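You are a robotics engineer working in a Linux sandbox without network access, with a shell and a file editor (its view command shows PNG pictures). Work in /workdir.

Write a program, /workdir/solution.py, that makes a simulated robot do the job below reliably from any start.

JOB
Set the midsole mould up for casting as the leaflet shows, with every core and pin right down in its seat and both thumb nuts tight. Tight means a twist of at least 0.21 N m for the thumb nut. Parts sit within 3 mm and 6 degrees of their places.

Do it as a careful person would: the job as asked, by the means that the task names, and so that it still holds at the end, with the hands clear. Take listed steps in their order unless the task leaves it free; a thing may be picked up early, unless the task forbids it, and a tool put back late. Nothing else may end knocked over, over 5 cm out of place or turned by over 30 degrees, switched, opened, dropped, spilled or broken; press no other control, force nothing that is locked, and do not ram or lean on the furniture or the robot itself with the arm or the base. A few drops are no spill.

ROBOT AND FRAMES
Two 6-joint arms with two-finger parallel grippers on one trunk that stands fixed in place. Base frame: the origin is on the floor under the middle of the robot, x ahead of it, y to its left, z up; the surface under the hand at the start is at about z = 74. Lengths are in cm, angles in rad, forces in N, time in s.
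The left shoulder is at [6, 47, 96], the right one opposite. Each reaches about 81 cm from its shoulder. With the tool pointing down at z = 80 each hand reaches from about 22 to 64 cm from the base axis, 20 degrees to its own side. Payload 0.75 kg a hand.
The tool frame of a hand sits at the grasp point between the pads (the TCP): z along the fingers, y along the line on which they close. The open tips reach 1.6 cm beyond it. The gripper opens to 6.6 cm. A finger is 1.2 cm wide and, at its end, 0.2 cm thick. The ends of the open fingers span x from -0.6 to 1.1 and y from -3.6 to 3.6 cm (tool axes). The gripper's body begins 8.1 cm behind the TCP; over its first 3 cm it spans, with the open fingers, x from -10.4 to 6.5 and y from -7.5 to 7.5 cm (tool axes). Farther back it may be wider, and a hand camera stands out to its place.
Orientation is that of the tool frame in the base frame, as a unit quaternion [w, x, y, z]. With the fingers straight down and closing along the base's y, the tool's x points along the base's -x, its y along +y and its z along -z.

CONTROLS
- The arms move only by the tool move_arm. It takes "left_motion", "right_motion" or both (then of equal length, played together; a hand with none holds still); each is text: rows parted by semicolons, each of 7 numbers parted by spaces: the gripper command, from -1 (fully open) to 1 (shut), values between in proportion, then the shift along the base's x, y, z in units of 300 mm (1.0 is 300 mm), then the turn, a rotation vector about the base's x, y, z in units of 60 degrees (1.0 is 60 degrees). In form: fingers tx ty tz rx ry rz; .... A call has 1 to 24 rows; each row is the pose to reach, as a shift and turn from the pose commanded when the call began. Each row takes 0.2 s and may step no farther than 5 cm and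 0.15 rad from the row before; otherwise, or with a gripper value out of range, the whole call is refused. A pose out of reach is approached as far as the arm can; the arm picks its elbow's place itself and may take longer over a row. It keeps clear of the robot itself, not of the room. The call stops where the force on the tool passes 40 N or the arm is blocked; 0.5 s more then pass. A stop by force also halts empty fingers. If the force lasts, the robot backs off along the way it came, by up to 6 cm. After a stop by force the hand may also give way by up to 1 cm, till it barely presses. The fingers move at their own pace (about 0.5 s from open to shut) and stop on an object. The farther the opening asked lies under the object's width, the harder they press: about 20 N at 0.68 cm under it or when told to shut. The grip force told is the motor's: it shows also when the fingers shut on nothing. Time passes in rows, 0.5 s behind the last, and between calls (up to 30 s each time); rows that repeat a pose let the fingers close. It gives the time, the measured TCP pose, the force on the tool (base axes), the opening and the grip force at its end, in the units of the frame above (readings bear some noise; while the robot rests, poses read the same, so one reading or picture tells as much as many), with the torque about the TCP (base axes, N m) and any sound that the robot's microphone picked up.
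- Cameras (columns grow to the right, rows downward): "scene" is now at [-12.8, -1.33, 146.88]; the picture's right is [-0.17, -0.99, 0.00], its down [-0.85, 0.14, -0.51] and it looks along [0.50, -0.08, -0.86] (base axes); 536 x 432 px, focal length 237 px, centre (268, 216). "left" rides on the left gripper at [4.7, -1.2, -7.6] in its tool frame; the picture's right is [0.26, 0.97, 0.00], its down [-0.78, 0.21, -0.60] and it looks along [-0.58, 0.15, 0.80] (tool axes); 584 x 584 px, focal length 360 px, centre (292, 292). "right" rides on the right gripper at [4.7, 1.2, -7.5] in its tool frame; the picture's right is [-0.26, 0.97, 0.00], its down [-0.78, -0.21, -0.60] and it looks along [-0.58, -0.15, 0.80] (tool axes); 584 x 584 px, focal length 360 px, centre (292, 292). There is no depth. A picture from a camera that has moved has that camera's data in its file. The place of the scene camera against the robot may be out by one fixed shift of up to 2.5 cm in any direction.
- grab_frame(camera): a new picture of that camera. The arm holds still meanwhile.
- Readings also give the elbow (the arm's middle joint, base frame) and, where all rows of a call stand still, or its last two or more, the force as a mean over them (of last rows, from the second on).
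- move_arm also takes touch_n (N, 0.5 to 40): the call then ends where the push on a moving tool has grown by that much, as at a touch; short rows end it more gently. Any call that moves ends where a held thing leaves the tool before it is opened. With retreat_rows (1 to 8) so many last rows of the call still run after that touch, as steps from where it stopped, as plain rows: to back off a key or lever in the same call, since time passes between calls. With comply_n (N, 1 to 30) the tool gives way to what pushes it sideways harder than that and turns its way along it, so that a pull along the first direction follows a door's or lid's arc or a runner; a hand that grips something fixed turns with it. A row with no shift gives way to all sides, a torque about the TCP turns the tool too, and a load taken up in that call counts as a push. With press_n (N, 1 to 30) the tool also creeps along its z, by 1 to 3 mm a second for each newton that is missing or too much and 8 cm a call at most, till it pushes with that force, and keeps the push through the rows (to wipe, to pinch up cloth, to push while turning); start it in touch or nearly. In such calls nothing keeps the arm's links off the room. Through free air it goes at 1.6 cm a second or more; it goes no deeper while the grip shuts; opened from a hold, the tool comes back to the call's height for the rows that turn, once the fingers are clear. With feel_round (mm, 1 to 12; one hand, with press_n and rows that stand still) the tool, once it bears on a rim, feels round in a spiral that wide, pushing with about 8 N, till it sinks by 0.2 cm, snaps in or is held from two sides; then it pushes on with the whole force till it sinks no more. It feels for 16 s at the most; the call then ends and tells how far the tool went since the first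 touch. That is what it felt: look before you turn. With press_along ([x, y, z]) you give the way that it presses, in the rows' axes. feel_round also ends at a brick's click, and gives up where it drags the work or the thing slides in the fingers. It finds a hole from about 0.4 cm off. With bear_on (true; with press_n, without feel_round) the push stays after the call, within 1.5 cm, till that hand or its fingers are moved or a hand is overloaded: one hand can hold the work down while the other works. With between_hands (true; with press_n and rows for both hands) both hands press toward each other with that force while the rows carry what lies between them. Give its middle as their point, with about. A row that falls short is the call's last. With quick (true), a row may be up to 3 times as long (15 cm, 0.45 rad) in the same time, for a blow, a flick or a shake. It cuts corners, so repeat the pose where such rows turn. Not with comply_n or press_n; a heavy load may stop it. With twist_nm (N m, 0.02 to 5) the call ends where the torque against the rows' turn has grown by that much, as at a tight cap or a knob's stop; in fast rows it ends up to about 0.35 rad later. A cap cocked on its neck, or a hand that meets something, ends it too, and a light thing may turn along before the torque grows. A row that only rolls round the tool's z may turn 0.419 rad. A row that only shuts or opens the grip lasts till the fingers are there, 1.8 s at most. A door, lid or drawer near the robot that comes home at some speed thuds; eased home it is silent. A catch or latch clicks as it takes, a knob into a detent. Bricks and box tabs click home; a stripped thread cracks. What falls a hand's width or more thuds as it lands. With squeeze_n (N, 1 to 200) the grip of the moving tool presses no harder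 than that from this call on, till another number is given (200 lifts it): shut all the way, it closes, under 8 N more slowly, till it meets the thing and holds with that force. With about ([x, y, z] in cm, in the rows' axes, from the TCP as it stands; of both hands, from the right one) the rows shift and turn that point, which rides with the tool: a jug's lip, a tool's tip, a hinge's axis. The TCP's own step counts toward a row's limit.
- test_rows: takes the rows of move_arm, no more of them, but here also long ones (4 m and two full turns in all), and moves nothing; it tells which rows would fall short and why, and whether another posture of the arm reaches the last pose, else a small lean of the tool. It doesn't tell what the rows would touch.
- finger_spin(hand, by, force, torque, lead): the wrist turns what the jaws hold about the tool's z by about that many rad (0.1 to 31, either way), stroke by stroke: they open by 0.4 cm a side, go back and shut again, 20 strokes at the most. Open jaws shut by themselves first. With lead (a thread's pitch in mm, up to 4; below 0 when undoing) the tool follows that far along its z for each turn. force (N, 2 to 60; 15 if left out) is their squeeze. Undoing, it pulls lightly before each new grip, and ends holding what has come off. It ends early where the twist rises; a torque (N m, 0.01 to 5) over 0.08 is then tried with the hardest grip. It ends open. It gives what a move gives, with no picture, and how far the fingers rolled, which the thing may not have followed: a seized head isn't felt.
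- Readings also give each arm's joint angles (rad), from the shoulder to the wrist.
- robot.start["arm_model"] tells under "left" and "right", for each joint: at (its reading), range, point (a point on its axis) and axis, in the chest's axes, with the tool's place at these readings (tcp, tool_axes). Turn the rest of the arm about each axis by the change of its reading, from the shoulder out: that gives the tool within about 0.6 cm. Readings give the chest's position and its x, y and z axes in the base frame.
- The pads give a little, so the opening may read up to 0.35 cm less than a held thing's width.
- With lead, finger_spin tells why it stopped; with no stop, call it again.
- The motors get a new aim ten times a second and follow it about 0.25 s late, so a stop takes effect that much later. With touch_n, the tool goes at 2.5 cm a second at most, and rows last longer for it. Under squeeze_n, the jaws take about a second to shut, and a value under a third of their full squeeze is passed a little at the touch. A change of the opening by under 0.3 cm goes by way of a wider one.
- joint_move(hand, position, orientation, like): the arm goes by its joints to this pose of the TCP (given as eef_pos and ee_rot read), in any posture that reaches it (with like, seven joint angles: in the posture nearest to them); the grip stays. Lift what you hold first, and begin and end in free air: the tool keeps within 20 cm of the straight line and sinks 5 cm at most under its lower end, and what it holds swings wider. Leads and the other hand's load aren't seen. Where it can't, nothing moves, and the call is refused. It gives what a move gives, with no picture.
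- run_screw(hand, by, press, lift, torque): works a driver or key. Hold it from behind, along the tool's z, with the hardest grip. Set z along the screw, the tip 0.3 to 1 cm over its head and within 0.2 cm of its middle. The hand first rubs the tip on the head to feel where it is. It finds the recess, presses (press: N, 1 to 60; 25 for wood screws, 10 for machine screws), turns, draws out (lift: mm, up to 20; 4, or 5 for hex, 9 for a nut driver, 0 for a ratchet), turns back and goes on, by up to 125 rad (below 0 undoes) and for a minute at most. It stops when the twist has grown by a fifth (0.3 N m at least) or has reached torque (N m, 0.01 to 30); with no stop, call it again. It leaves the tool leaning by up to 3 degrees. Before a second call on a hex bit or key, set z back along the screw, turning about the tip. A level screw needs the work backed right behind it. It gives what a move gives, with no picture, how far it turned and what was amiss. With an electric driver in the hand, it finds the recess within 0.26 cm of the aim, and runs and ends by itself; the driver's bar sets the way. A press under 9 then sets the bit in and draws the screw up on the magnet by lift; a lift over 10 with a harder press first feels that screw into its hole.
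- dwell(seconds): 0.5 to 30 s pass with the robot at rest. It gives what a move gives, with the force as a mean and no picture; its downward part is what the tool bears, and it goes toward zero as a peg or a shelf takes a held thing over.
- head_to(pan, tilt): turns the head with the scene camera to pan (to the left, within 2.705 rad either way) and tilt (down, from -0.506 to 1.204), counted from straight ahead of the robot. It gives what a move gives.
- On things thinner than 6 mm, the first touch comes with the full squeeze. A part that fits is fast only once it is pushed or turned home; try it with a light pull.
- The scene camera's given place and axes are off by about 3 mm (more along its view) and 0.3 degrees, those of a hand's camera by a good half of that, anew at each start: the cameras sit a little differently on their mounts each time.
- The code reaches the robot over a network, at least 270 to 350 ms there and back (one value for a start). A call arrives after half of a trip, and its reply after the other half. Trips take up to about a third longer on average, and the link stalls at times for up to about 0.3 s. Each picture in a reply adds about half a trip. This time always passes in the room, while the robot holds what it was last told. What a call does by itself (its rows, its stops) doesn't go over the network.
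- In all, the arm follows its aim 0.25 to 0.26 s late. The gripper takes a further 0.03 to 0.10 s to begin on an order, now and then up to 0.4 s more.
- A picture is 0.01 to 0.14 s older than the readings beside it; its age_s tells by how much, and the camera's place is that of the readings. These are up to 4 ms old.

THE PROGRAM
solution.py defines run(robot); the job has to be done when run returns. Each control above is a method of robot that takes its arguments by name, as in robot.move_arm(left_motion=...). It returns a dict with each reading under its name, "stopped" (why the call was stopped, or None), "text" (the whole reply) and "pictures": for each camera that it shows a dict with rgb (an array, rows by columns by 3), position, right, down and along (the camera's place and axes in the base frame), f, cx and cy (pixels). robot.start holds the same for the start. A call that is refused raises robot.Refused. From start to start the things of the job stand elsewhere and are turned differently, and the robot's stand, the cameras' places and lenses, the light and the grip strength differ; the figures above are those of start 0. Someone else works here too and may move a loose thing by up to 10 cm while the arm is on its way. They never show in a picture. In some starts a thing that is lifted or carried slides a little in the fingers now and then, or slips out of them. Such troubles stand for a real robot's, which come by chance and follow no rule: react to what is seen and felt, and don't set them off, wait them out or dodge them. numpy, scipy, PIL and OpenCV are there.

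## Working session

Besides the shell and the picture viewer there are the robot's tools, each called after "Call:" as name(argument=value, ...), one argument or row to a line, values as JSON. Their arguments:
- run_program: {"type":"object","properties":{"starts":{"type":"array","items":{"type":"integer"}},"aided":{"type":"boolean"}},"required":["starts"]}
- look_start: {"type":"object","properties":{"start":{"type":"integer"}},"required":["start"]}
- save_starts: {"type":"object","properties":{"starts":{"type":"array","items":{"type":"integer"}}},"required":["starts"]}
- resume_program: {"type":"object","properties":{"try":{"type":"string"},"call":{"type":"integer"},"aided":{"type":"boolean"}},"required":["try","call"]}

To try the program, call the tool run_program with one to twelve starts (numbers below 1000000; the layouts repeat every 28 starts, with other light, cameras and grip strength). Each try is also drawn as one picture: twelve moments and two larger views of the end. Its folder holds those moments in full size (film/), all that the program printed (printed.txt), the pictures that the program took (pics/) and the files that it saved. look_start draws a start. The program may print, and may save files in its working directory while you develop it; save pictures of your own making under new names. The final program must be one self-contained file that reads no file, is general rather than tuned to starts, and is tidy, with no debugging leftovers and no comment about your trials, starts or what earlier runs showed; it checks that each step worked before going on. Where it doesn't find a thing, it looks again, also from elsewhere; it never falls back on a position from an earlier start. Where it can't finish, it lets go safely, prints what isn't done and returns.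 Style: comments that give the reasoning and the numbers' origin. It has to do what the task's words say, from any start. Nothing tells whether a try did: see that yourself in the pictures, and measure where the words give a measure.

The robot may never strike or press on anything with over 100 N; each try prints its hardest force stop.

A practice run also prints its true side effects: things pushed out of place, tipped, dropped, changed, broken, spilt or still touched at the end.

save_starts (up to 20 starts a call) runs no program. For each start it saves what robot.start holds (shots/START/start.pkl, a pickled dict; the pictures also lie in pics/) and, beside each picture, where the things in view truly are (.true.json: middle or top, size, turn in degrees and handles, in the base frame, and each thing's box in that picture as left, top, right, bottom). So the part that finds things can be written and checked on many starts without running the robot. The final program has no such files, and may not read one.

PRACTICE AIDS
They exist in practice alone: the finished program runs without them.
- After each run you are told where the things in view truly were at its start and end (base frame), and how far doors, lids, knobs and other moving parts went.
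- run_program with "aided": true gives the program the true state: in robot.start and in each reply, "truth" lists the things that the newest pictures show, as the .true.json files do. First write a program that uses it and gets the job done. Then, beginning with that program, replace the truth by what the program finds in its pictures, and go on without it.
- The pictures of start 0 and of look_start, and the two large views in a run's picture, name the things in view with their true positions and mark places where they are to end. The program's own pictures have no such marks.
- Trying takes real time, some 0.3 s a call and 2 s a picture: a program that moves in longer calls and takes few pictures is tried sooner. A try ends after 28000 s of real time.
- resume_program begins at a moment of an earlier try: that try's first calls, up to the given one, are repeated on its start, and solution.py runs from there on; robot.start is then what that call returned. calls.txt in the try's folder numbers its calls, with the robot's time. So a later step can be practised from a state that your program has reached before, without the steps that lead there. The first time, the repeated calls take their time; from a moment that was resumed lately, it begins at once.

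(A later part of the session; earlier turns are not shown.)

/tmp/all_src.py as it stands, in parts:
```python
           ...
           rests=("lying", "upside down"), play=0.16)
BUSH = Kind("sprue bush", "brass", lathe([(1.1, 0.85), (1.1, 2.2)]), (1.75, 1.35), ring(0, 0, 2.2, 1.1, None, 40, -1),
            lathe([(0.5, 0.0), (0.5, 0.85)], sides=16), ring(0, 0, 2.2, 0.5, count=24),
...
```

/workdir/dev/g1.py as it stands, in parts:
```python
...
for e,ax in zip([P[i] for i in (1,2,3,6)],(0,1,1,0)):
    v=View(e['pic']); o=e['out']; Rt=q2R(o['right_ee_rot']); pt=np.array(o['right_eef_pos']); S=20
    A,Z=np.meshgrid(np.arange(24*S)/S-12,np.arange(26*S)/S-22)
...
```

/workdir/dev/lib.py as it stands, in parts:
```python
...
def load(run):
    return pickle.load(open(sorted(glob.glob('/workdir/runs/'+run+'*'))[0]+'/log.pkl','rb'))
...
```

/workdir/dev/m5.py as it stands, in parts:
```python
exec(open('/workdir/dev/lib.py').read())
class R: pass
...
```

```bash
cd /workdir && cat src/40_arm.py
```

```text
# ---------------------------------------------------------------- the arms

class Chain:
    """An arm's joints: waist, shoulder, elbow, forearm roll, wrist pitch and wrist roll. Their signs are those
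    of the right arm; lengths come from the robot's own arm model."""

    USED = [0, 1, 3, 4, 5, 6]
    AXES = np.eye(3)[[2, 1, 1, 0, 1, 0]]
    TOOL_AXES = rotm((0, np.pi / 2, 0))

    def __init__(self, start, side):
        model = start["arm_model"][side]
        at, points, axes, limits = (np.array(model[key])[self.USED] for key in ("at", "point", "axis", "range"))
        self.shoulder = points[1] + start["chest position"]
        upper, fore, hand = points[2] - points[1], points[4] - points[2], np.array(model["tcp"]) - points[4]
        self.signs = np.sign([axes[0, 2], 1, 1, axes[3] @ fore, 1, axes[5] @ hand])
        self.low, self.high = np.sort(limits * self.signs[:, None], axis=1).T
        self.lengths = np.linalg.norm([upper, fore, hand], axis=1)
        # The upper arm is crooked forward, so this is also the elbow's reading when the arm is straight.
        self.crook = np.arctan2(np.cross(UP, upper) @ axes[1], upper[2]) - at[1]
        up, forward = self.lengths[0] * np.cos(self.crook), self.lengths[0] * np.sin(self.crook)
        self.links = np.array([(0, 0, 0), (forward, 0, up), (self.lengths[1], 0, 0), (0, 0, 0),
                               (self.lengths[2], 0, 0), (0, 0, 0)])

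    def walk(self, q):
        """The tool's pose, and each joint's place and axis."""
        R, place, places, axes = np.eye(3), self.shoulder, [], []
        for axis, link, angle in zip(self.AXES, self.links, q - [0, 0, np.pi / 2, 0, 0, 0]):
            places.append(place)
            axes.append(R @ axis)
            R = R @ rotm(axis * angle)
            place = place + R @ link
        return pose(place, R @ self.TOOL_AXES), np.array(places), np.array(axes)

    def forward(self, q):
        return self.walk(q)[0]

    def inverse(self, T):
        """The joints for one pose or many, with the elbow up and the wrist bent down; NaN beyond the arm's length."""
        upper, fore, hand = self.lengths
        x, y, z = np.moveaxis(T[..., :3, 3] - hand * T[..., :3, 2] - self.shoulder, -1, 0)
        cos_bend = (x * x + y * y + z * z - upper ** 2 - fore ** 2) / (2 * upper * fore)
        bend, waist = np.arccos(np.where(np.abs(cos_bend) <= 1, cos_bend, np.nan)), np.arctan2(y, x)
        lean = np.arctan2(np.hypot(x, y), z) - np.arctan2(fore * np.sin(bend), upper + fore * cos_bend)
        c, s, level, down = np.cos(waist), np.sin(waist), np.sin(lean + bend), -np.cos(lean + bend)
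        forearm = np.stack([c * level, s * level, -down, -s, c, 0 * c, c * down, s * down, level], -1)
        W = forearm.reshape(c.shape + (3, 3)) @ T[..., :3, :3] @ self.TOOL_AXES.T
        return np.stack([waist, lean - self.crook, bend + self.crook, np.arctan2(W[..., 1, 0], -W[..., 2, 0]),
                         np.arccos(np.clip(W[..., 0, 0], -1, 1)), np.arctan2(W[..., 0, 1], W[..., 0, 2])], -1)


class Arm:
    """One arm with its camera. Its joints read up to 3 degrees wrong, so it learns from pictures of the mould where
    its hand really is. All poses that it takes and gives are real ones."""

    # Friction lets each joint trail its command by SLACK in the direction it last moved; weight pulls it down by SAG.
    SLACK = np.array([3.0, 16.0, 7.0, 5.0, 5.0, 6.0]) / 1000
    SAG = np.array([0.0, 15.0, 5.0, 0.0, -10.0, 0.0]) / 1000
    # The wrist's small motors yield about seven times as far to a torque as the large ones.
    SOFTNESS = np.array([1.0, 1.0, 1.0, 7.0, 7.0, 7.0])
    # With the plate in the hand, the shoulder stalls where outreach() passes 134. It then only holds or sinks.
    LIFTING_REACH = 130.0
    FULL_WIDTH = 6.6

    def __init__(self, robot, side):
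        self.robot, self.side, self.chain = robot, side, Chain(robot.start, side)
        self.reading = robot.start
        self.opening = self.FULL_WIDTH
        self.trail = np.zeros(6)            # where each joint is in its slack, from -1 to 1
        self.excess = np.zeros(6)           # how far the command lies beyond that, when the hand bears on something
        self.q = self.read_joints()
        self.given_mount = inv(self.chain.forward(self.q)) @ View(robot.start["pictures"][side]).camera
        self.mount = self.given_mount
        self.mount_cov = spread(0.17, 0.17, 0.17, 0.003, 0.003, 0.003)
        self.body = np.vstack([solid.dots(1.5) for solid in body_solids(np.sign(self.mount[1, 3]))])
        self.errors = self.errors_cov = self.calibrated = None
        self.forget()
        self.mounted = self.parked = False
        self.load = self.load_width = None  # the part in the fingers
        self.gripped = self.held = None     # its pose in the tool's frame: as it was gripped, and as it was last seen

    # ---- where the hand is

    def forget(self):
        """The errors are six joint offsets, a twist of the camera, and a shift of the shoulder against the mould."""
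        self.errors, self.calibrated = np.zeros(15), False
        self.errors_cov = spread(*[0.04] * 6, *[0.2] * 3, *[0.004] * 3, 2.0, 2.0, 0.3)

    def read_joints(self):
        """Joint readings have three decimals; the tool's place is told more finely, so it trims them."""
        q = np.array(self.reading[self.side + "_joint angles"])[Chain.USED] * self.chain.signs
        T, places, axes = self.chain.walk(q)
        slope = np.cross(axes, T[:3, 3] - places).T
        miss = self.reading[self.side + "_eef_pos"] - T[:3, 3]
        return q + slope.T @ np.linalg.solve(slope @ slope.T + 100 * np.eye(3), miss)

    def camera_at(self, q):
        errors = self.errors
        return pose(errors[12:]) @ self.chain.forward(q + errors[:6]) @ self.given_mount @ twist(errors[6:12])

    def tool_at(self, q):
        return self.camera_at(q) @ inv(self.mount)

    def joints_for(self, T):
        errors = self.errors
        read = pose(-errors[12:]) @ T @ (self.mount @ inv(self.given_mount @ twist(errors[6:12])))
        return self.chain.inverse(read) - errors[:6]

    def strain(self, q):
        """How awkward postures are (infinite if they won't do). Near a straight elbow or wrist, small moves of the
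        tool take large ones of the joints and come out coarse."""
        elbow, roll, wrist, spin = np.moveaxis(q, -1, 0)[2:]
        room = np.minimum(q - self.chain.low, self.chain.high - q).min(-1)
        fine = (room > 0.05) & (elbow > 0.56) & (wrist > 0.25)
        strain = (np.maximum(1.0 - elbow, 0) ** 2 + np.maximum(0.6 - wrist, 0) ** 2) / 0.1
        strain += np.maximum(0.15 - room, 0) ** 2 / 0.005
        return np.where(fine, strain + 0.25 * roll ** 2 + 0.08 * spin ** 2, np.inf)

    def outreach(self, q):
        """How far the elbow, the wrist and the tool stand out from the shoulder, added up. With the plate, about
        as much weight hangs on each of the three."""
        (upper, fore, hand), (_, shoulder, elbow, roll, wrist, _) = self.chain.lengths, np.moveaxis(q, -1, 0)
        pitch = shoulder + elbow
        return (3 * upper * np.sin(shoulder + self.chain.crook) + 2 * fore * np.sin(pitch) +
                hand * (np.sin(pitch) * np.cos(wrist) + np.cos(pitch) * np.sin(wrist) * np.cos(roll)))

    @property
    def overloaded(self):
        return self.load is not None and self.load.kind is PLATE and self.outreach(self.q) > self.LIFTING_REACH + 2

    def lowered(self, T):
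        """T, or as far under it as it takes to get there without raising a shoulder that is overloaded."""
        while self.overloaded and self.joints_for(T)[1] < self.q[1] - 0.003:
            T = raised(T, -0.05)
        return T

    def give(self, point):
        """How a point on the hand gives way for each cm that it is pushed up: mostly outward, by about half."""
        _, places, axes = self.chain.walk(self.q)
        slope = np.cross(axes, apply(self.chain.forward(self.q), point) - places)
        motion = (self.SOFTNESS * slope[:, 2]) @ slope
        return motion / motion[2]

    @property
    def tool(self):
        return self.tool_at(self.q)

    @property
    def width(self):
        return self.reading[self.side + "_width"]

    @property
    def force(self):
        return np.array(self.reading[self.side + "_ft_force"])

    @property
    def torque(self):
        return np.array(self.reading[self.side + "_ft_torque"])

    def bearing(self, point):
        return np.arctan2(point[1] - self.chain.shoulder[1], point[0] - self.chain.shoulder[0])

    def camera_slope(self, q):
        """How the errors move the camera, as twists in its own frame."""
        camera = self.camera_at(q)
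        _, places, axes = self.chain.walk(q + self.errors[:6])
        back = camera[:3, :3].T
        joints = np.vstack([back @ np.cross(axes, camera[:3, 3] - places - self.errors[12:]).T, back @ axes.T])
        return np.hstack([joints, np.eye(6), np.vstack([back, np.zeros((3, 3))])])

    # What the joint offsets leave unexplained: about 0.7 mm and 0.1 degrees.
    REST = spread(0.07, 0.07, 0.07, 0.002, 0.002, 0.002)

    def doubt(self, view, T):
        """The covariance that a thing at T seems to have in a view, because the hand's pose is unsure."""
        slope, A = self.camera_slope(view.q), adjoint(inv(T) @ view.camera)
        return A @ (slope @ self.errors_cov @ slope.T + self.REST) @ A.T

    def learn(self, view, fit, real, real_cov=np.zeros((6, 6))):
        """A Kalman step: a thing that is really at one pose showed at another. Moves the view and the fit along."""
        in_camera = inv(view.camera) @ fit.T
        A = adjoint(inv(in_camera))
        noise = np.linalg.inv(A.T @ fit.info @ A + 1e-2 * np.eye(6)) + self.REST
        noise += adjoint(in_camera) @ real_cov @ adjoint(in_camera).T
        before = self.errors
        for _ in range(3):
            slope = self.camera_slope(view.q)
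            miss = untwist(inv(self.camera_at(view.q)) @ real @ inv(in_camera))
            gain = self.errors_cov @ slope.T @ np.linalg.inv(slope @ self.errors_cov @ slope.T + noise)
            self.errors = before + gain @ (miss + slope @ (self.errors - before))
        self.errors_cov = (np.eye(15) - gain @ slope) @ self.errors_cov
        view.camera = self.camera_at(view.q)
        fit.T = view.camera @ in_camera

    def look(self):
        """A picture from the hand. Its camera data tell the joints' present readings."""
        view = View(self.robot.grab_frame(camera=self.side)["pictures"][self.side])
        _, places, axes = self.chain.walk(self.q)
        read = self.chain.forward(self.q) @ self.given_mount
        slope = np.vstack([np.cross(axes, read[:3, 3] - places).T, 20 * axes.T])
        miss = np.r_[view.camera[:3, 3] - read[:3, 3], 20 * rotv(view.camera[:3, :3] @ read[:3, :3].T)]
        self.note(self.q + np.linalg.solve(slope.T @ slope + np.eye(6), slope.T @ miss), np.zeros(6))
        view.q, view.camera = self.q, self.camera_at(self.q)
        view.hand = view.depth = view.depth_of([solid.at(self.tool) for solid in finger_solids(self.width)])
        return view

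    def measure_mount(self, view):
        """Finds the open fingers in a picture, and so the camera's place on the hand. They are so near that 4 mm
        shift them by 20 px."""
        hand, table = view.hand, finger_edges(self.width)
        view.depth = np.full_like(hand, 1e3)
        expected = view.camera @ inv(self.mount)
        A = adjoint(self.mount)
        fit = view.find(lambda eye: table, expected, A @ self.mount_cov @ A.T, 0.12)
        view.depth = hand
        if fit.share > 0.65:
            self.mount, self.mounted = inv(fit.T) @ view.camera, True

    # ---- moving

    def note(self, q, commanded):
        """Keeps track of the slack, from how far the joints were told to move and how far they did."""
        moved = q - self.q
        trail = np.clip(self.trail + (commanded - moved) / self.SLACK, -1, 1)
        self.trail = np.where((np.abs(moved) > 0.006) & (moved * commanded > 0), np.sign(moved), trail)
        self.q = q

    def command(self):
        """The joints that the arm is being told to hold, as near as they can be known."""
        return self.q - self.SAG + self.trail * self.SLACK

    def send(self, changes, hold=1, bear=False, **options):
        """Changes the commanded joints by each of these amounts in turn, and holds the last for some rows. With bear,
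        the hand is expected to be held back; the next move then first takes back what the joints didn't follow."""
        start = self.command()
        poses = [self.chain.forward(start + self.excess)]
        for change in list(changes) + [changes[-1]] * hold:
            previous, goal = poses[-1], self.chain.forward(start + change)
            step = untwist(inv(previous) @ goal)
            count = int(max(np.linalg.norm(step[:3]) / 4.8, np.linalg.norm(step[3:]) / 0.145)) + 1
            poses += [between(previous, goal, (k + 1) / count) for k in range(count)]
        for k in range(1, len(poses), 24):
            origin = poses[k - 1]
            rows = [np.r_[1 - 2 * self.opening / self.FULL_WIDTH, (T[:3, 3] - origin[:3, 3]) / 30,
                          rotv(T[:3, :3] @ origin[:3, :3].T) / (np.pi / 3)] for T in poses[k:k + 24]]
            text = "; ".join(" ".join(f"{value:.6f}" for value in row) for row in rows)
            self.reading = self.robot.move_arm(**{self.side + "_motion": text}, **options)
            if self.reading["stopped"]:
                break
        self.note(self.read_joints(), changes[-1])
        self.excess = start + changes[-1] - self.command() if bear else np.zeros(6)
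        if self.reading["stopped"]:
            # After a stop the robot takes the measured pose for its command.
            self.trail, self.excess = np.clip(self.SAG / self.SLACK, -1, 1), np.zeros(6)
            if "twist_nm" not in options:
                raise Setback(self.reading["stopped"])

    def follow(self, path, hold=1, **options):
        """Goes through a list of joint values. Each joint's command leads by its slack, so that it starts on time."""
        path = np.vstack([self.q, path])
        if np.isnan(path).any():
            raise Setback("the way leads out of reach")
        trails = [self.trail]
        for lead in np.clip(np.diff(path, axis=0) / 0.002, -1, 1):
            trails.append(trails[-1] + np.abs(lead) * (np.sign(lead) - trails[-1]))
        commands = path + np.array(trails) * self.SLACK
        self.send(commands[1:] - commands[0], hold, **options)
        if not self.reading["stopped"]:
            trail = np.where(np.ptp(path, axis=0) > 0.006, trails[-1], self.trail)
            self.excess += (self.trail - trail) * self.SLACK * options.get("bear", False)
            self.trail = trail

    def shift(self, point, *goals, step=0.5, wobble=0.0, **options):
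        """Takes a point that rides with the tool straight to each goal in turn. The robot follows small turns only
        to about half a degree, so these rows don't turn; they are found by playing the joints' slack through.
        With wobble, the tool also swings to and fro by that angle about the point's vertical."""
        start, q = self.command(), self.q
        origin, here = self.chain.forward(start), apply(self.tool, point)
        if not options.get("bear"):
            goals = [apply(self.lowered(pose(goal - here) @ self.tool), point) for goal in goals]
        marks = np.vstack([np.linspace(a, b, min(int(np.linalg.norm(b - a) / step) + 1, 9) + 1)[1:]
                           for a, b in zip([here, *goals], goals)])
        offset, aim, changes = np.zeros(3), start, []
        for mark in marks:
            reached = q
            for _ in range(25):
                miss = mark - apply(self.tool_at(reached), point)
                further = self.chain.inverse(pose(offset + 0.8 * miss) @ origin)
                if np.linalg.norm(miss) < 0.01 or np.isnan(further).any():
                    break
                offset, aim = offset + 0.8 * miss, further
                reached = np.clip(q, aim + self.SAG - self.SLACK, aim + self.SAG + self.SLACK)
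            q = reached
            changes.append(aim - start)
        swing = np.nan_to_num(self.joints_for(swung(self.tool, here, [wobble])) - self.q) if wobble else np.zeros(6)
        self.send(changes + np.sin(np.linspace(0, 5 * np.pi, len(changes)))[:, None] * swing, 2, **options)

    def settle(self, point, goal, tolerance, tries, leeway=0.15):
        """Corrects until the point is over the goal. The shoulder's friction allows less care in height. A joint that
        sticks can make a miss worse, so after so many tries it goes on only until the miss is within twice that."""
        for ease in [1] * tries + [2] * 3:
            miss = goal - apply(self.tool, point)
            if np.linalg.norm(miss[:2]) < ease * tolerance and (abs(miss[2]) < ease * leeway or self.overloaded):
                break
            self.shift(point, goal - UP * np.clip(miss[2], -leeway / 2, leeway / 2))

    def line(self, start, end, step):
        """The joint values along a straight way."""
        x = untwist(inv(start) @ end)
        count = int(max(np.linalg.norm(x[:3]) / step, np.linalg.norm(x[3:]) / (0.04 * step))) + 1
        return self.joints_for(np.array([between(start, end, (k + 1) / count) for k in range(count)]))

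    def arc(self, start, end, step):
        """The joint values along a way on which all joints turn evenly, with the hand kept from dipping."""
        ends = self.joints_for(np.array([start, end]))
        if np.isnan(ends).any():
            return ends
        poses = [self.tool_at(q) for q in np.linspace(*ends, 9)]
        moves = np.array([untwist(inv(A) @ B) for A, B in zip(poses, poses[1:])])
        count = int(8 * max(np.linalg.norm(moves[:, :3], axis=1).max() / step,
                            np.linalg.norm(moves[:, 3:], axis=1).max() / (0.04 * step))) + 1
        # The first and last rows are shorter, so that what is carried isn't jerked.
        shares = np.r_[0.4, np.arange(1, count), count - 0.4, count] / count
        path = ends[0] + shares[:, None] * (ends[1] - ends[0])
        poses = np.array([self.tool_at(q) for q in path])
        poses[:, 2, 3] = start[2, 3] + shares * (end[2, 3] - start[2, 3])
        level = self.joints_for(poses)
        return np.where(np.isfinite(self.strain(level))[:, None], level, path)

    def slide(self, T, step=1.0):
        self.follow(self.line(self.tool, self.lowered(T), step), 2)

    def grip(self, opening):
        self.opening = opening
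        self.send([np.zeros(6)], 2)

    @property
    def slipped(self):
        return self.load is not None and self.width < self.load_width - 0.5

    def check_load(self):
        if self.slipped:
            raise Setback(f"the {self.load.kind.name} has slipped out")
```

```bash
cd /workdir && cat > dev/q1.py <<'E'
exec(open('/workdir/dev/lib.py').read())
L=load('032_start29')
last=None
for n,e in enumerate(L):
    T=e['out'].get('truth'); T=T['things'] if isinstance(T,dict) else T
    for t in T or []:
        if t['name']=='sprue bush':
            k=(tuple(t['centre']),t['tilt'])
            if k!=last: print(n,e['name'],e['out'].get('t'),k); last=k
            seen=n
    if n in(755,756,757,758,759,760,761,762): print('  ',n,e['name'],e['out'].get('right_eef_pos'),[t['centre'] for t in T or [] if t['name']=='sprue bush'])
for n in (775,776,777,795,799,800,819):
    e=L[n]; print(n,e['name'],str(e['kw'])[:200],'...',str(e['kw'])[-100:]); print('   ',e['out']['text'][:900].replace('\n',' | '))
print()
L=load('032_start23')
for n in (15,17,18,19):
    e=L[n]; print(n,e['name'],str(e['kw'])[:1200]); print('   ',e['out']['text'][:1100].replace('\n',' | '))
E
python3 dev/q1.py
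```

```text
0 start 0.0 ((30.2, -37.0, 75.1), 0)
   755 move_arm [46.16, -11.23, 80.92] []
   756 move_arm [46.18, -11.24, 80.72] []
   757 move_arm [46.15, -11.5, 80.46] []
   758 move_arm [46.12, -11.48, 83.37] []
   759 grab_frame None []
   760 move_arm [30.34, -36.9, 79.61] []
   761 move_arm [30.33, -36.9, 79.6] []
762 grab_frame None ((27.7, -31.2, 75.1), 90)
   762 grab_frame None [[27.7, -31.2, 75.1]]
821 move_arm 1925.2 ((27.6, -31.2, 77.3), 90)
823 move_arm 1932.0 ((34.8, -15.7, 83.2), 27)
824 move_arm 1935.5 ((48.6, -13.6, 80.5), 1)
825 grab_frame None ((48.6, -13.6, 80.5), 2)
826 move_arm 1938.1 ((48.9, -13.8, 80.0), 2)
827 move_arm 1939.6 ((49.1, -13.7, 80.0), 2)
828 move_arm 1941.7 ((49.0, -13.8, 79.4), 2)
829 move_arm 1943.5 ((49.0, -13.8, 79.1), 1)
830 move_arm 1945.4 ((49.0, -13.7, 79.0), 2)
831 move_arm 1946.9 ((49.0, -13.7, 79.0), 0)
775 move_arm {'right_motion': '-0.000000 -0.006772 -0.019372 -0.014045 0.000000 0.000000 0.000000; -0.000000 -0.010716 -0.019057 -0.025645 -0.000000 0.000000 -0.000000; -0.000000 -0.013515 -0.020118 -0.037182 -0.0 ... .000000 -0.000000 -0.000000; -0.000000 -0.005937 -0.002117 -0.115540 -0.000000 -0.000000 -0.000000'}
    t: 1810.4 | left_eef_pos: [25.34, 43.4, 99.73] | left_ee_rot: [0.015, 0.027, 0.999, -0.027] | left_ft_force: [-1.1, 0.3, 0.4] | left_ft_torque: [0.04, 0.02, 0.01] | left_width: 4.02 | left_gripper_force: 0.0 | left_joint angles: [0.134, -0.552, 0.0, 2.29, 0.051, 1.368, 0.07] | left_elbow: [-4.49, 48.4, 124.71] | right_eef_pos: [26.92, -28.9, 79.23] | right_ee_rot: [0.165, 0.792, -0.512, 0.29] | right_ft_force: [-0.5, -1.1, 1.8] | right_ft_torque: [-0.11, -0.01, -0.06] | right_width: 3.28 | right_gripper_force: 0.1 | right_joint angles: [1.093, 0.431, 0.0, 2.187, -0.632, 1.056, -0.433] | right_elbow: [14.29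, -31.09, 120.81] | right hand out of reach, approached as far as the arm can: row 1 (row 1: the arm would meet the robot's body; short by 0.8 cm and 0.0 rad) | right joints allow a turn about the tool's z of: [0.0, 0.0] | chest position: [-0.0, 0.0, 96.01] | chest axes: [[1.0, 0.0, 0.0], [0.0, 1.0, 0.0], [0.0, 0.0, 1.0]] | hea
776 move_arm {'right_motion': '-0.000000 -0.009883 -0.017939 -0.019114 0.000000 0.000000 0.000000; -0.000000 -0.010656 -0.018890 -0.034963 -0.000000 0.000000 -0.000000; -0.000000 -0.002076 -0.002325 -0.048303 -0.0 ... 0 0.000000 -0.000000 0.000000; -0.000000 -0.004307 -0.004755 -0.112690 0.000000 -0.000000 0.000000'}
    t: 1811.5 | left_eef_pos: [25.34, 43.4, 99.73] | left_ee_rot: [0.015, 0.027, 0.999, -0.027] | left_ft_force: [-0.4, -0.2, -0.6] | left_ft_torque: [0.0, 0.01, 0.05] | left_width: 4.02 | left_gripper_force: 0.0 | left_joint angles: [0.134, -0.552, 0.0, 2.29, 0.051, 1.368, 0.07] | left_elbow: [-4.49, 48.4, 124.71] | right_eef_pos: [26.92, -28.89, 79.22] | right_ee_rot: [0.165, 0.792, -0.512, 0.29] | right_ft_force: [0.3, -0.9, 1.8] | right_ft_torque: [-0.06, 0.01, -0.09] | right_width: 3.28 | right_gripper_force: 0.0 | right_joint angles: [1.093, 0.431, 0.0, 2.187, -0.632, 1.056, -0.433] | right_elbow: [14.3, -30.99, 120.8] | right hand out of reach, approached as far as the arm can: row 1 (row 1: the arm would meet the robot's body; short by 0.8 cm and 0.0 rad) | right joints allow a turn about the tool's z of: [0.0, 0.0] | chest position: [-0.0, 0.0, 96.01] | chest axes: [[1.0, 0.0, 0.0], [0.0, 1.0, 0.0], [0.0, 0.0, 1.0]] | head 
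777 move_arm {'right_motion': '-0.000000 -0.009955 -0.018078 -0.019091 -0.000000 0.000000 -0.000000; -0.000000 -0.010654 -0.018987 -0.034879 -0.000000 0.000000 -0.000000; -0.000000 -0.002057 -0.002579 -0.048047 -0 ... 3 0.000000 0.000000 -0.000000; -0.000000 -0.004304 -0.005073 -0.112393 0.000000 0.000000 -0.000000'}
    t: 1812.6 | left_eef_pos: [25.34, 43.4, 99.73] | left_ee_rot: [0.015, 0.027, 0.999, -0.027] | left_ft_force: [0.1, -0.4, 0.0] | left_ft_torque: [-0.02, 0.02, 0.0] | left_width: 4.02 | left_gripper_force: 0.0 | left_joint angles: [0.134, -0.552, 0.0, 2.29, 0.051, 1.368, 0.07] | left_elbow: [-4.49, 48.4, 124.71] | right_eef_pos: [26.92, -28.88, 79.22] | right_ee_rot: [0.165, 0.792, -0.512, 0.29] | right_ft_force: [0.1, -0.9, 1.0] | right_ft_torque: [-0.09, 0.01, -0.07] | right_width: 3.28 | right_gripper_force: 0.1 | right_joint angles: [1.093, 0.433, 0.0, 2.187, -0.632, 1.056, -0.433] | right_elbow: [14.3, -30.99, 120.8] | right hand out of reach, approached as far as the arm can: row 1 (row 1: the arm would meet the robot's body; short by 0.9 cm and 0.0 rad) | right joints allow a turn about the tool's z of: [0.0, 0.0] | chest position: [-0.0, 0.0, 96.01] | chest axes: [[1.0, 0.0, 0.0], [0.0, 1.0, 0.0], [0.0, 0.0, 1.0]] | head p
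795 move_arm {'right_motion': '-0.000000 -0.001347 -0.006097 -0.031145 -0.003321 -0.000349 0.006937; -0.000000 -0.000849 -0.007526 -0.059590 -0.005438 -0.001798 0.012527; -0.000000 -0.000849 -0.007526 -0.059590 -0 ... -0.005438 -0.001798 0.012527; -0.000000 -0.000849 -0.007526 -0.059590 -0.005438 -0.001798 0.012527'}
    t: 1865.4 | left_eef_pos: [25.34, 43.4, 99.73] | left_ee_rot: [0.015, 0.027, 0.999, -0.027] | left_ft_force: [0.3, -0.1, 0.3] | left_ft_torque: [-0.02, -0.01, -0.02] | left_width: 4.02 | left_gripper_force: 0.1 | left_joint angles: [0.134, -0.552, 0.0, 2.29, 0.051, 1.368, 0.07] | left_elbow: [-4.49, 48.4, 124.71] | right_eef_pos: [26.79, -29.09, 80.29] | right_ee_rot: [0.359, 0.492, 0.764, -0.214] | right_ft_force: [-1.0, -2.7, 1.4] | right_ft_torque: [-0.13, 0.02, -0.06] | right_width: 3.28 | right_gripper_force: 0.1 | right_joint angles: [1.15, 0.503, 0.0, 2.122, -0.668, 1.234, 2.761] | right_elbow: [14.0, -28.99, 119.39] | right hand out of reach, approached as far as the arm can: row 1 (row 1: the arm would meet the robot's body; short by 1.0 cm and 0.0 rad) | right joints allow a turn about the tool's z of: [0.0, -1.92] | chest position: [-0.0, 0.0, 96.01] | chest axes: [[1.0, 0.0, 0.0], [0.0, 1.0, 0.0], [0.0, 0.0, 1.0]] | 
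799 move_arm {'right_motion': '-0.000000 0.000216 -0.003594 -0.030502 0.002689 -0.002072 0.007302; -0.000000 0.000046 -0.007449 -0.059063 0.002610 -0.003411 0.013254; -0.000000 0.000046 -0.007449 -0.059063 0.00261 ... 63 0.002610 -0.003411 0.013254; -0.000000 0.000046 -0.007449 -0.059063 0.002610 -0.003411 0.013254'}
    t: 1869.2 | left_eef_pos: [25.34, 43.4, 99.73] | left_ee_rot: [0.015, 0.027, 0.999, -0.027] | left_ft_force: [-0.9, -0.7, -0.4] | left_ft_torque: [-0.04, 0.02, 0.01] | left_width: 4.02 | left_gripper_force: 0.1 | left_joint angles: [0.134, -0.552, 0.0, 2.29, 0.051, 1.368, 0.07] | left_elbow: [-4.49, 48.4, 124.71] | right_eef_pos: [26.82, -29.03, 80.26] | right_ee_rot: [0.358, 0.492, 0.765, -0.213] | right_ft_force: [-1.3, -2.7, 2.1] | right_ft_torque: [-0.09, 0.02, -0.04] | right_width: 3.28 | right_gripper_force: 0.1 | right_joint angles: [1.15, 0.504, 0.0, 2.122, -0.668, 1.234, 2.761] | right_elbow: [14.0, -28.99, 119.39] | right hand out of reach, approached as far as the arm can: row 1 (row 1: the arm would meet the robot's body; short by 0.9 cm and 0.0 rad) | right joints allow a turn about the tool's z of: [0.0, -1.92] | chest position: [-0.0, 0.0, 96.01] | chest axes: [[1.0, 0.0, 0.0], [0.0, 1.0, 0.0], [0.0, 0.0, 1.0]] | 
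800 move_arm {'right_motion': '-0.000000 0.001168 -0.003006 -0.014184 0.000000 -0.000000 -0.000000; -0.000000 0.002895 -0.006781 -0.028412 -0.000000 0.000000 -0.000000; -0.000000 0.003981 -0.009693 -0.042501 0.000 ... 8 0.000000 -0.000000 -0.000000; -0.000000 0.009593 0.005774 -0.149658 0.000000 -0.000000 -0.000000'}
    t: 1870.3 | left_eef_pos: [25.34, 43.4, 99.73] | left_ee_rot: [0.015, 0.027, 0.999, -0.027] | left_ft_force: [-0.2, -0.3, -0.8] | left_ft_torque: [-0.01, -0.04, 0.02] | left_width: 4.02 | left_gripper_force: 0.0 | left_joint angles: [0.134, -0.552, 0.0, 2.29, 0.051, 1.368, 0.07] | left_elbow: [-4.49, 48.4, 124.71] | right_eef_pos: [26.83, -29.02, 80.25] | right_ee_rot: [0.358, 0.492, 0.764, -0.213] | right_ft_force: [-1.9, -1.3, 1.9] | right_ft_torque: [-0.08, 0.02, 0.0] | right_width: 3.28 | right_gripper_force: 0.0 | right_joint angles: [1.15, 0.504, 0.0, 2.121, -0.668, 1.234, 2.761] | right_elbow: [14.0, -28.99, 119.39] | right hand out of reach, approached as far as the arm can: row 1 (row 1: the arm would meet the robot's body; short by 0.4 cm and 0.0 rad) | right joints allow a turn about the tool's z of: [0.0, -1.92] | chest position: [-0.0, 0.0, 96.01] | chest axes: [[1.0, 0.0, 0.0], [0.0, 1.0, 0.0], [0.0, 0.0, 1.0]] | h
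819 move_arm {'right_motion': '-0.000000 -0.001581 -0.019211 -0.002924 -0.000000 0.000000 0.000000; -0.000000 -0.004210 -0.022496 -0.023280 -0.000000 0.000000 0.000000; -0.000000 0.003324 -0.006343 -0.034898 -0.00 ... 22 -0.000000 0.000000 0.000000; -0.000000 0.003785 -0.004155 -0.080422 -0.000000 0.000000 0.000000'}
    t: 1921.2 | left_eef_pos: [25.34, 43.4, 99.73] | left_ee_rot: [0.015, 0.027, 0.999, -0.027] | left_ft_force: [-0.7, -0.1, 0.6] | left_mean force: [0.17, 0.13, -0.07] | left_ft_torque: [0.0, 0.02, -0.03] | left_width: 4.02 | left_gripper_force: 0.1 | left_joint angles: [0.134, -0.552, 0.0, 2.29, 0.051, 1.368, 0.07] | left_elbow: [-4.49, 48.4, 124.71] | right_eef_pos: [27.03, -28.97, 75.92] | right_ee_rot: [0.244, 0.806, -0.481, 0.244] | right_ft_force: [-1.8, -2.5, 3.0] | right_mean force: [-1.64, -2.76, 2.53] | right_ft_torque: [-0.11, 0.04, -0.08] | right_width: 3.28 | right_gripper_force: 0.2 | right_joint angles: [1.042, 0.586, 0.0, 2.073, -0.536, 1.093, -0.623] | right_elbow: [16.9, -28.4, 117.71] | right joints allow a turn about the tool's z of: [3.665, 0.0] | chest position: [-0.0, 0.0, 96.01] | chest axes: [[1.0, 0.0, 0.0], [0.0, 1.0, 0.0], [0.0, 0.0, 1.0]] | head pan, tilt: [-0.148, 0.799]

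15 move_arm {'right_motion': '-0.121212 0.003689 -0.007807 -0.033871 -0.026911 0.006061 -0.049402; -0.121212 0.021090 -0.012522 -0.033269 -0.048267 -0.022218 -0.106320; -0.121212 0.045296 -0.018800 -0.036321 -0.075420 -0.072165 -0.198185; -0.121212 0.069630 -0.019236 -0.040395 -0.088762 -0.127722 -0.285815; -0.121212 0.094789 -0.012564 -0.044432 -0.086987 -0.186841 -0.368865; -0.121212 0.119703 0.001367 -0.048409 -0.070059 -0.246298 -0.447113; -0.121212 0.143265 0.022465 -0.052331 -0.038561 -0.302917 -0.520490; -0.121212 0.164402 0.050421 -0.056211 0.006335 -0.353717 -0.589082; -0.121212 0.175498 0.070282 -0.058528 0.039014 -0.380276 -0.628033; -0.121212 0.182111 0.084726 -0.060071 0.062922 -0.396026 -0.653125; -0.121212 0.182111 0.084726 -0.060071 0.062922 -0.396026 -0.653125; -0.121212 0.180378 0.083560 -0.111550 0.061721 -0.395160 -0.652457; -0.121212 0.180378 0.083560 -0.111550 0.061721 -0.395160 -0.652457; -0.121212 0.180378 0.083560 -0.111550 0.061721 -0.395160 -0.652457'}
    t: 49.6 | left_eef_pos: [26.48, 44.03, 99.36] | left_ee_rot: [0.003, 0.003, 1.0, -0.004] | left_ft_force: [0.9, -0.3, -0.4] | left_mean force: [1.09, -0.14, -0.06] | left_ft_torque: [0.02, -0.01, 0.04] | left_width: 6.59 | left_gripper_force: 0.0 | left_joint angles: [0.136, -0.489, 0.0, 2.26, 0.009, 1.363, 0.127] | left_elbow: [-2.82, 48.19, 125.29] | right_eef_pos: [43.02, -29.29, 78.05] | right_ee_rot: [0.258, 0.101, 0.96, -0.038] | right_ft_force: [-2.9, -2.1, 2.1] | right_mean force: [-3.21, -2.1, 2.45] | right_ft_torque: [-0.12, 0.03, -0.11] | right_width: 3.71 | right_gripper_force: 0.0 | right_joint angles: [0.637, 0.435, 0.0, 2.147, -1.115, 0.45, 1.847] | right_elbow: [20.5, -36.3, 120.69] | right joints allow a turn about the tool's z of: [1.222, -4.887] | chest position: [-0.01, -0.0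, 96.02] | chest axes: [[1.0, 0.0, 0.0], [0.0, 1.0, 0.0], [0.0, 0.0, 1.0]] | head pan, tilt: [-0.15, 0.799]
17 move_arm {'right_motion': '-0.121212 0.006819 0.007786 0.002703 0.000000 0.000000 -0.000000; -0.121212 0.009702 0.010717 -0.010418 -0.000000 -0.000000 -0.000000; -0.121212 0.010062 0.011823 -0.024813 0.000000 -0.000000 -0.000000; -0.121212 0.010347 0.012123 -0.039155 0.000000 0.000000 0.000000; -0.121212 0.010347 0.012123 -0.039155 0.000000 0.000000 0.000000; -0.121212 0.010347 0.012123 -0.039155 0.000000 0.000000 0.000000'}
    t: 52.6 | left_eef_pos: [26.47, 44.03, 99.36] | left_ee_rot: [0.003, 0.003, 1.0, -0.004] | left_ft_force: [0.1, 0.2, 1.0] | left_mean force: [0.94, -0.28, -0.19] | left_ft_torque: [0.0, 0.02, -0.02] | left_width: 6.59 | left_gripper_force: 0.1 | left_joint angles: [0.136, -0.489, 0.0, 2.26, 0.009, 1.363, 0.127] | left_elbow: [-2.82, 48.19, 125.29] | right_eef_pos: [43.4, -28.88, 77.73] | right_ee_rot: [0.265, 0.104, 0.958, -0.037] | right_ft_force: [-22.7, -10.9, 28.8] | right_mean force: [-22.55, -11.04, 28.26] | right_ft_torque: [0.46, -0.04, 0.27] | right_width: 3.39 | right_gripper_force: 0.1 | right_joint angles: [0.644, 0.454, 0.0, 2.133, -1.154, 0.452, 1.897] | right_elbow: [20.8, -35.91, 120.39] | right joints allow a turn about the tool's z of: [1.047, -4.887] | chest position: [-0.06, 0.0, 95.99] | chest axes: [[1.0, 0.0, 0.001], [0.0, 1.0, 0.0], [-0.001, 0.0, 1.0]] | head pan, tilt: [-0.15, 0.799]
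18 move_arm {'right_motion': '-0.121212 -0.015860 -0.022195 -0.024485 -0.000000 0.000000 -0.000000; -0.121212 -0.018857 -0.025142 -0.038327 -0.000000 0.000000 0.000000; -0.121212 -0.018857 -0.025142 -0.038327 -0.000000 0.000000 0.000000; -0.121212 -0.018857 -0.025142 -0.038327 -0.000000 0.000000 0.000000'}
    t: 53.9 | left_eef_pos: [26.47, 44.04, 99.36] | left_ee_rot: [0.003, 0.003, 1.0, -0.004] | left_ft_force: [1.2, 0.2, 0.2] | left_ft_torque: [0.01, 0.04, -0.01] | left_width: 6.59 | left_gripper_force: 0.1 | left_joint angles: [0.136, -0.49, 0.0, 2.26, 0.009, 1.363, 0.127] | left_elbow: [-2.82, 48.19, 125.29] | right_eef_pos: [43.29, -29.05, 77.77] | right_ee_rot: [0.266, 0.105, 0.957, -0.038] | right_ft_force: [-4.7, -3.3, 8.4] | right_ft_torque: [0.21, -0.08, 0.16] | right_width: 3.74 | right_gripper_force: 0.0 | right_joint angles: [0.646, 0.45, 0.0, 2.14, -1.166, 0.456, 1.913] | right_elbow: [20.71, -35.89, 120.42] | right joints allow a turn about the tool's z of: [1.047, -4.887] | chest position: [-0.0, -0.01, 96.01] | chest axes: [[1.0, 0.0001, 0.0002], [-0.0001, 1.0, 0.0], [-0.0002, 0.0, 1.0]] | head pan, tilt: [-0.15, 0.799] | stops so far: 1, the hardest at 49 N | stopped in row 2 (right hand): the force on the tool passed its limit at 49 N (the readings are from after the stop); the commanded pose is now the measured one
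19 move_arm {'right_motion': '-0.121212 0.000000 0.000000 0.000000 0.000000 0.000000 0.000000; -0.121212 0.000000 0.000000 0.000000 0.000000 0.000000 0.000000; -0.121212 0.000000 0.000000 0.000000 0.000000 0.000000 0.000000'}
    t: 55.3 | left_eef_pos: [26.47, 44.04, 99.36] | left_ee_rot: [0.003, 0.003, 1.0, -0.004] | left_ft_force: [0.1, -0.2, -0.4] | left_mean force: [0.76, -0.01, 0.42] | left_ft_torque: [0.02, 0.07, -0.01] | left_width: 6.59 | left_gripper_force: 0.0 | left_joint angles: [0.136, -0.49, 0.0, 2.26, 0.009, 1.363, 0.127] | left_elbow: [-2.82, 48.19, 125.29] | right_eef_pos: [43.19, -28.92, 77.74] | right_ee_rot: [0.264, 0.105, 0.958, -0.038] | right_ft_force: [-2.3, -2.6, 1.3] | right_mean force: [-3.32, -2.16, 1.63] | right_ft_torque: [0.07, -0.01, 0.1] | right_width: 3.65 | right_gripper_force: 0.0 | right_joint angles: [0.648, 0.45, 0.0, 2.138, -1.154, 0.456, 1.901] | right_elbow: [20.71, -35.89, 120.42] | right joints allow a turn about the tool's z of: [1.047, -4.887] | chest position: [0.02, -0.01, 96.01] | chest axes: [[1.0, 0.0, 0.0], [0.0, 1.0, 0.0], [0.0, 0.0, 1.0]] | head pan, tilt: [-0.15, 0.799] | stops so far: 1, the hardest at 49 N
```

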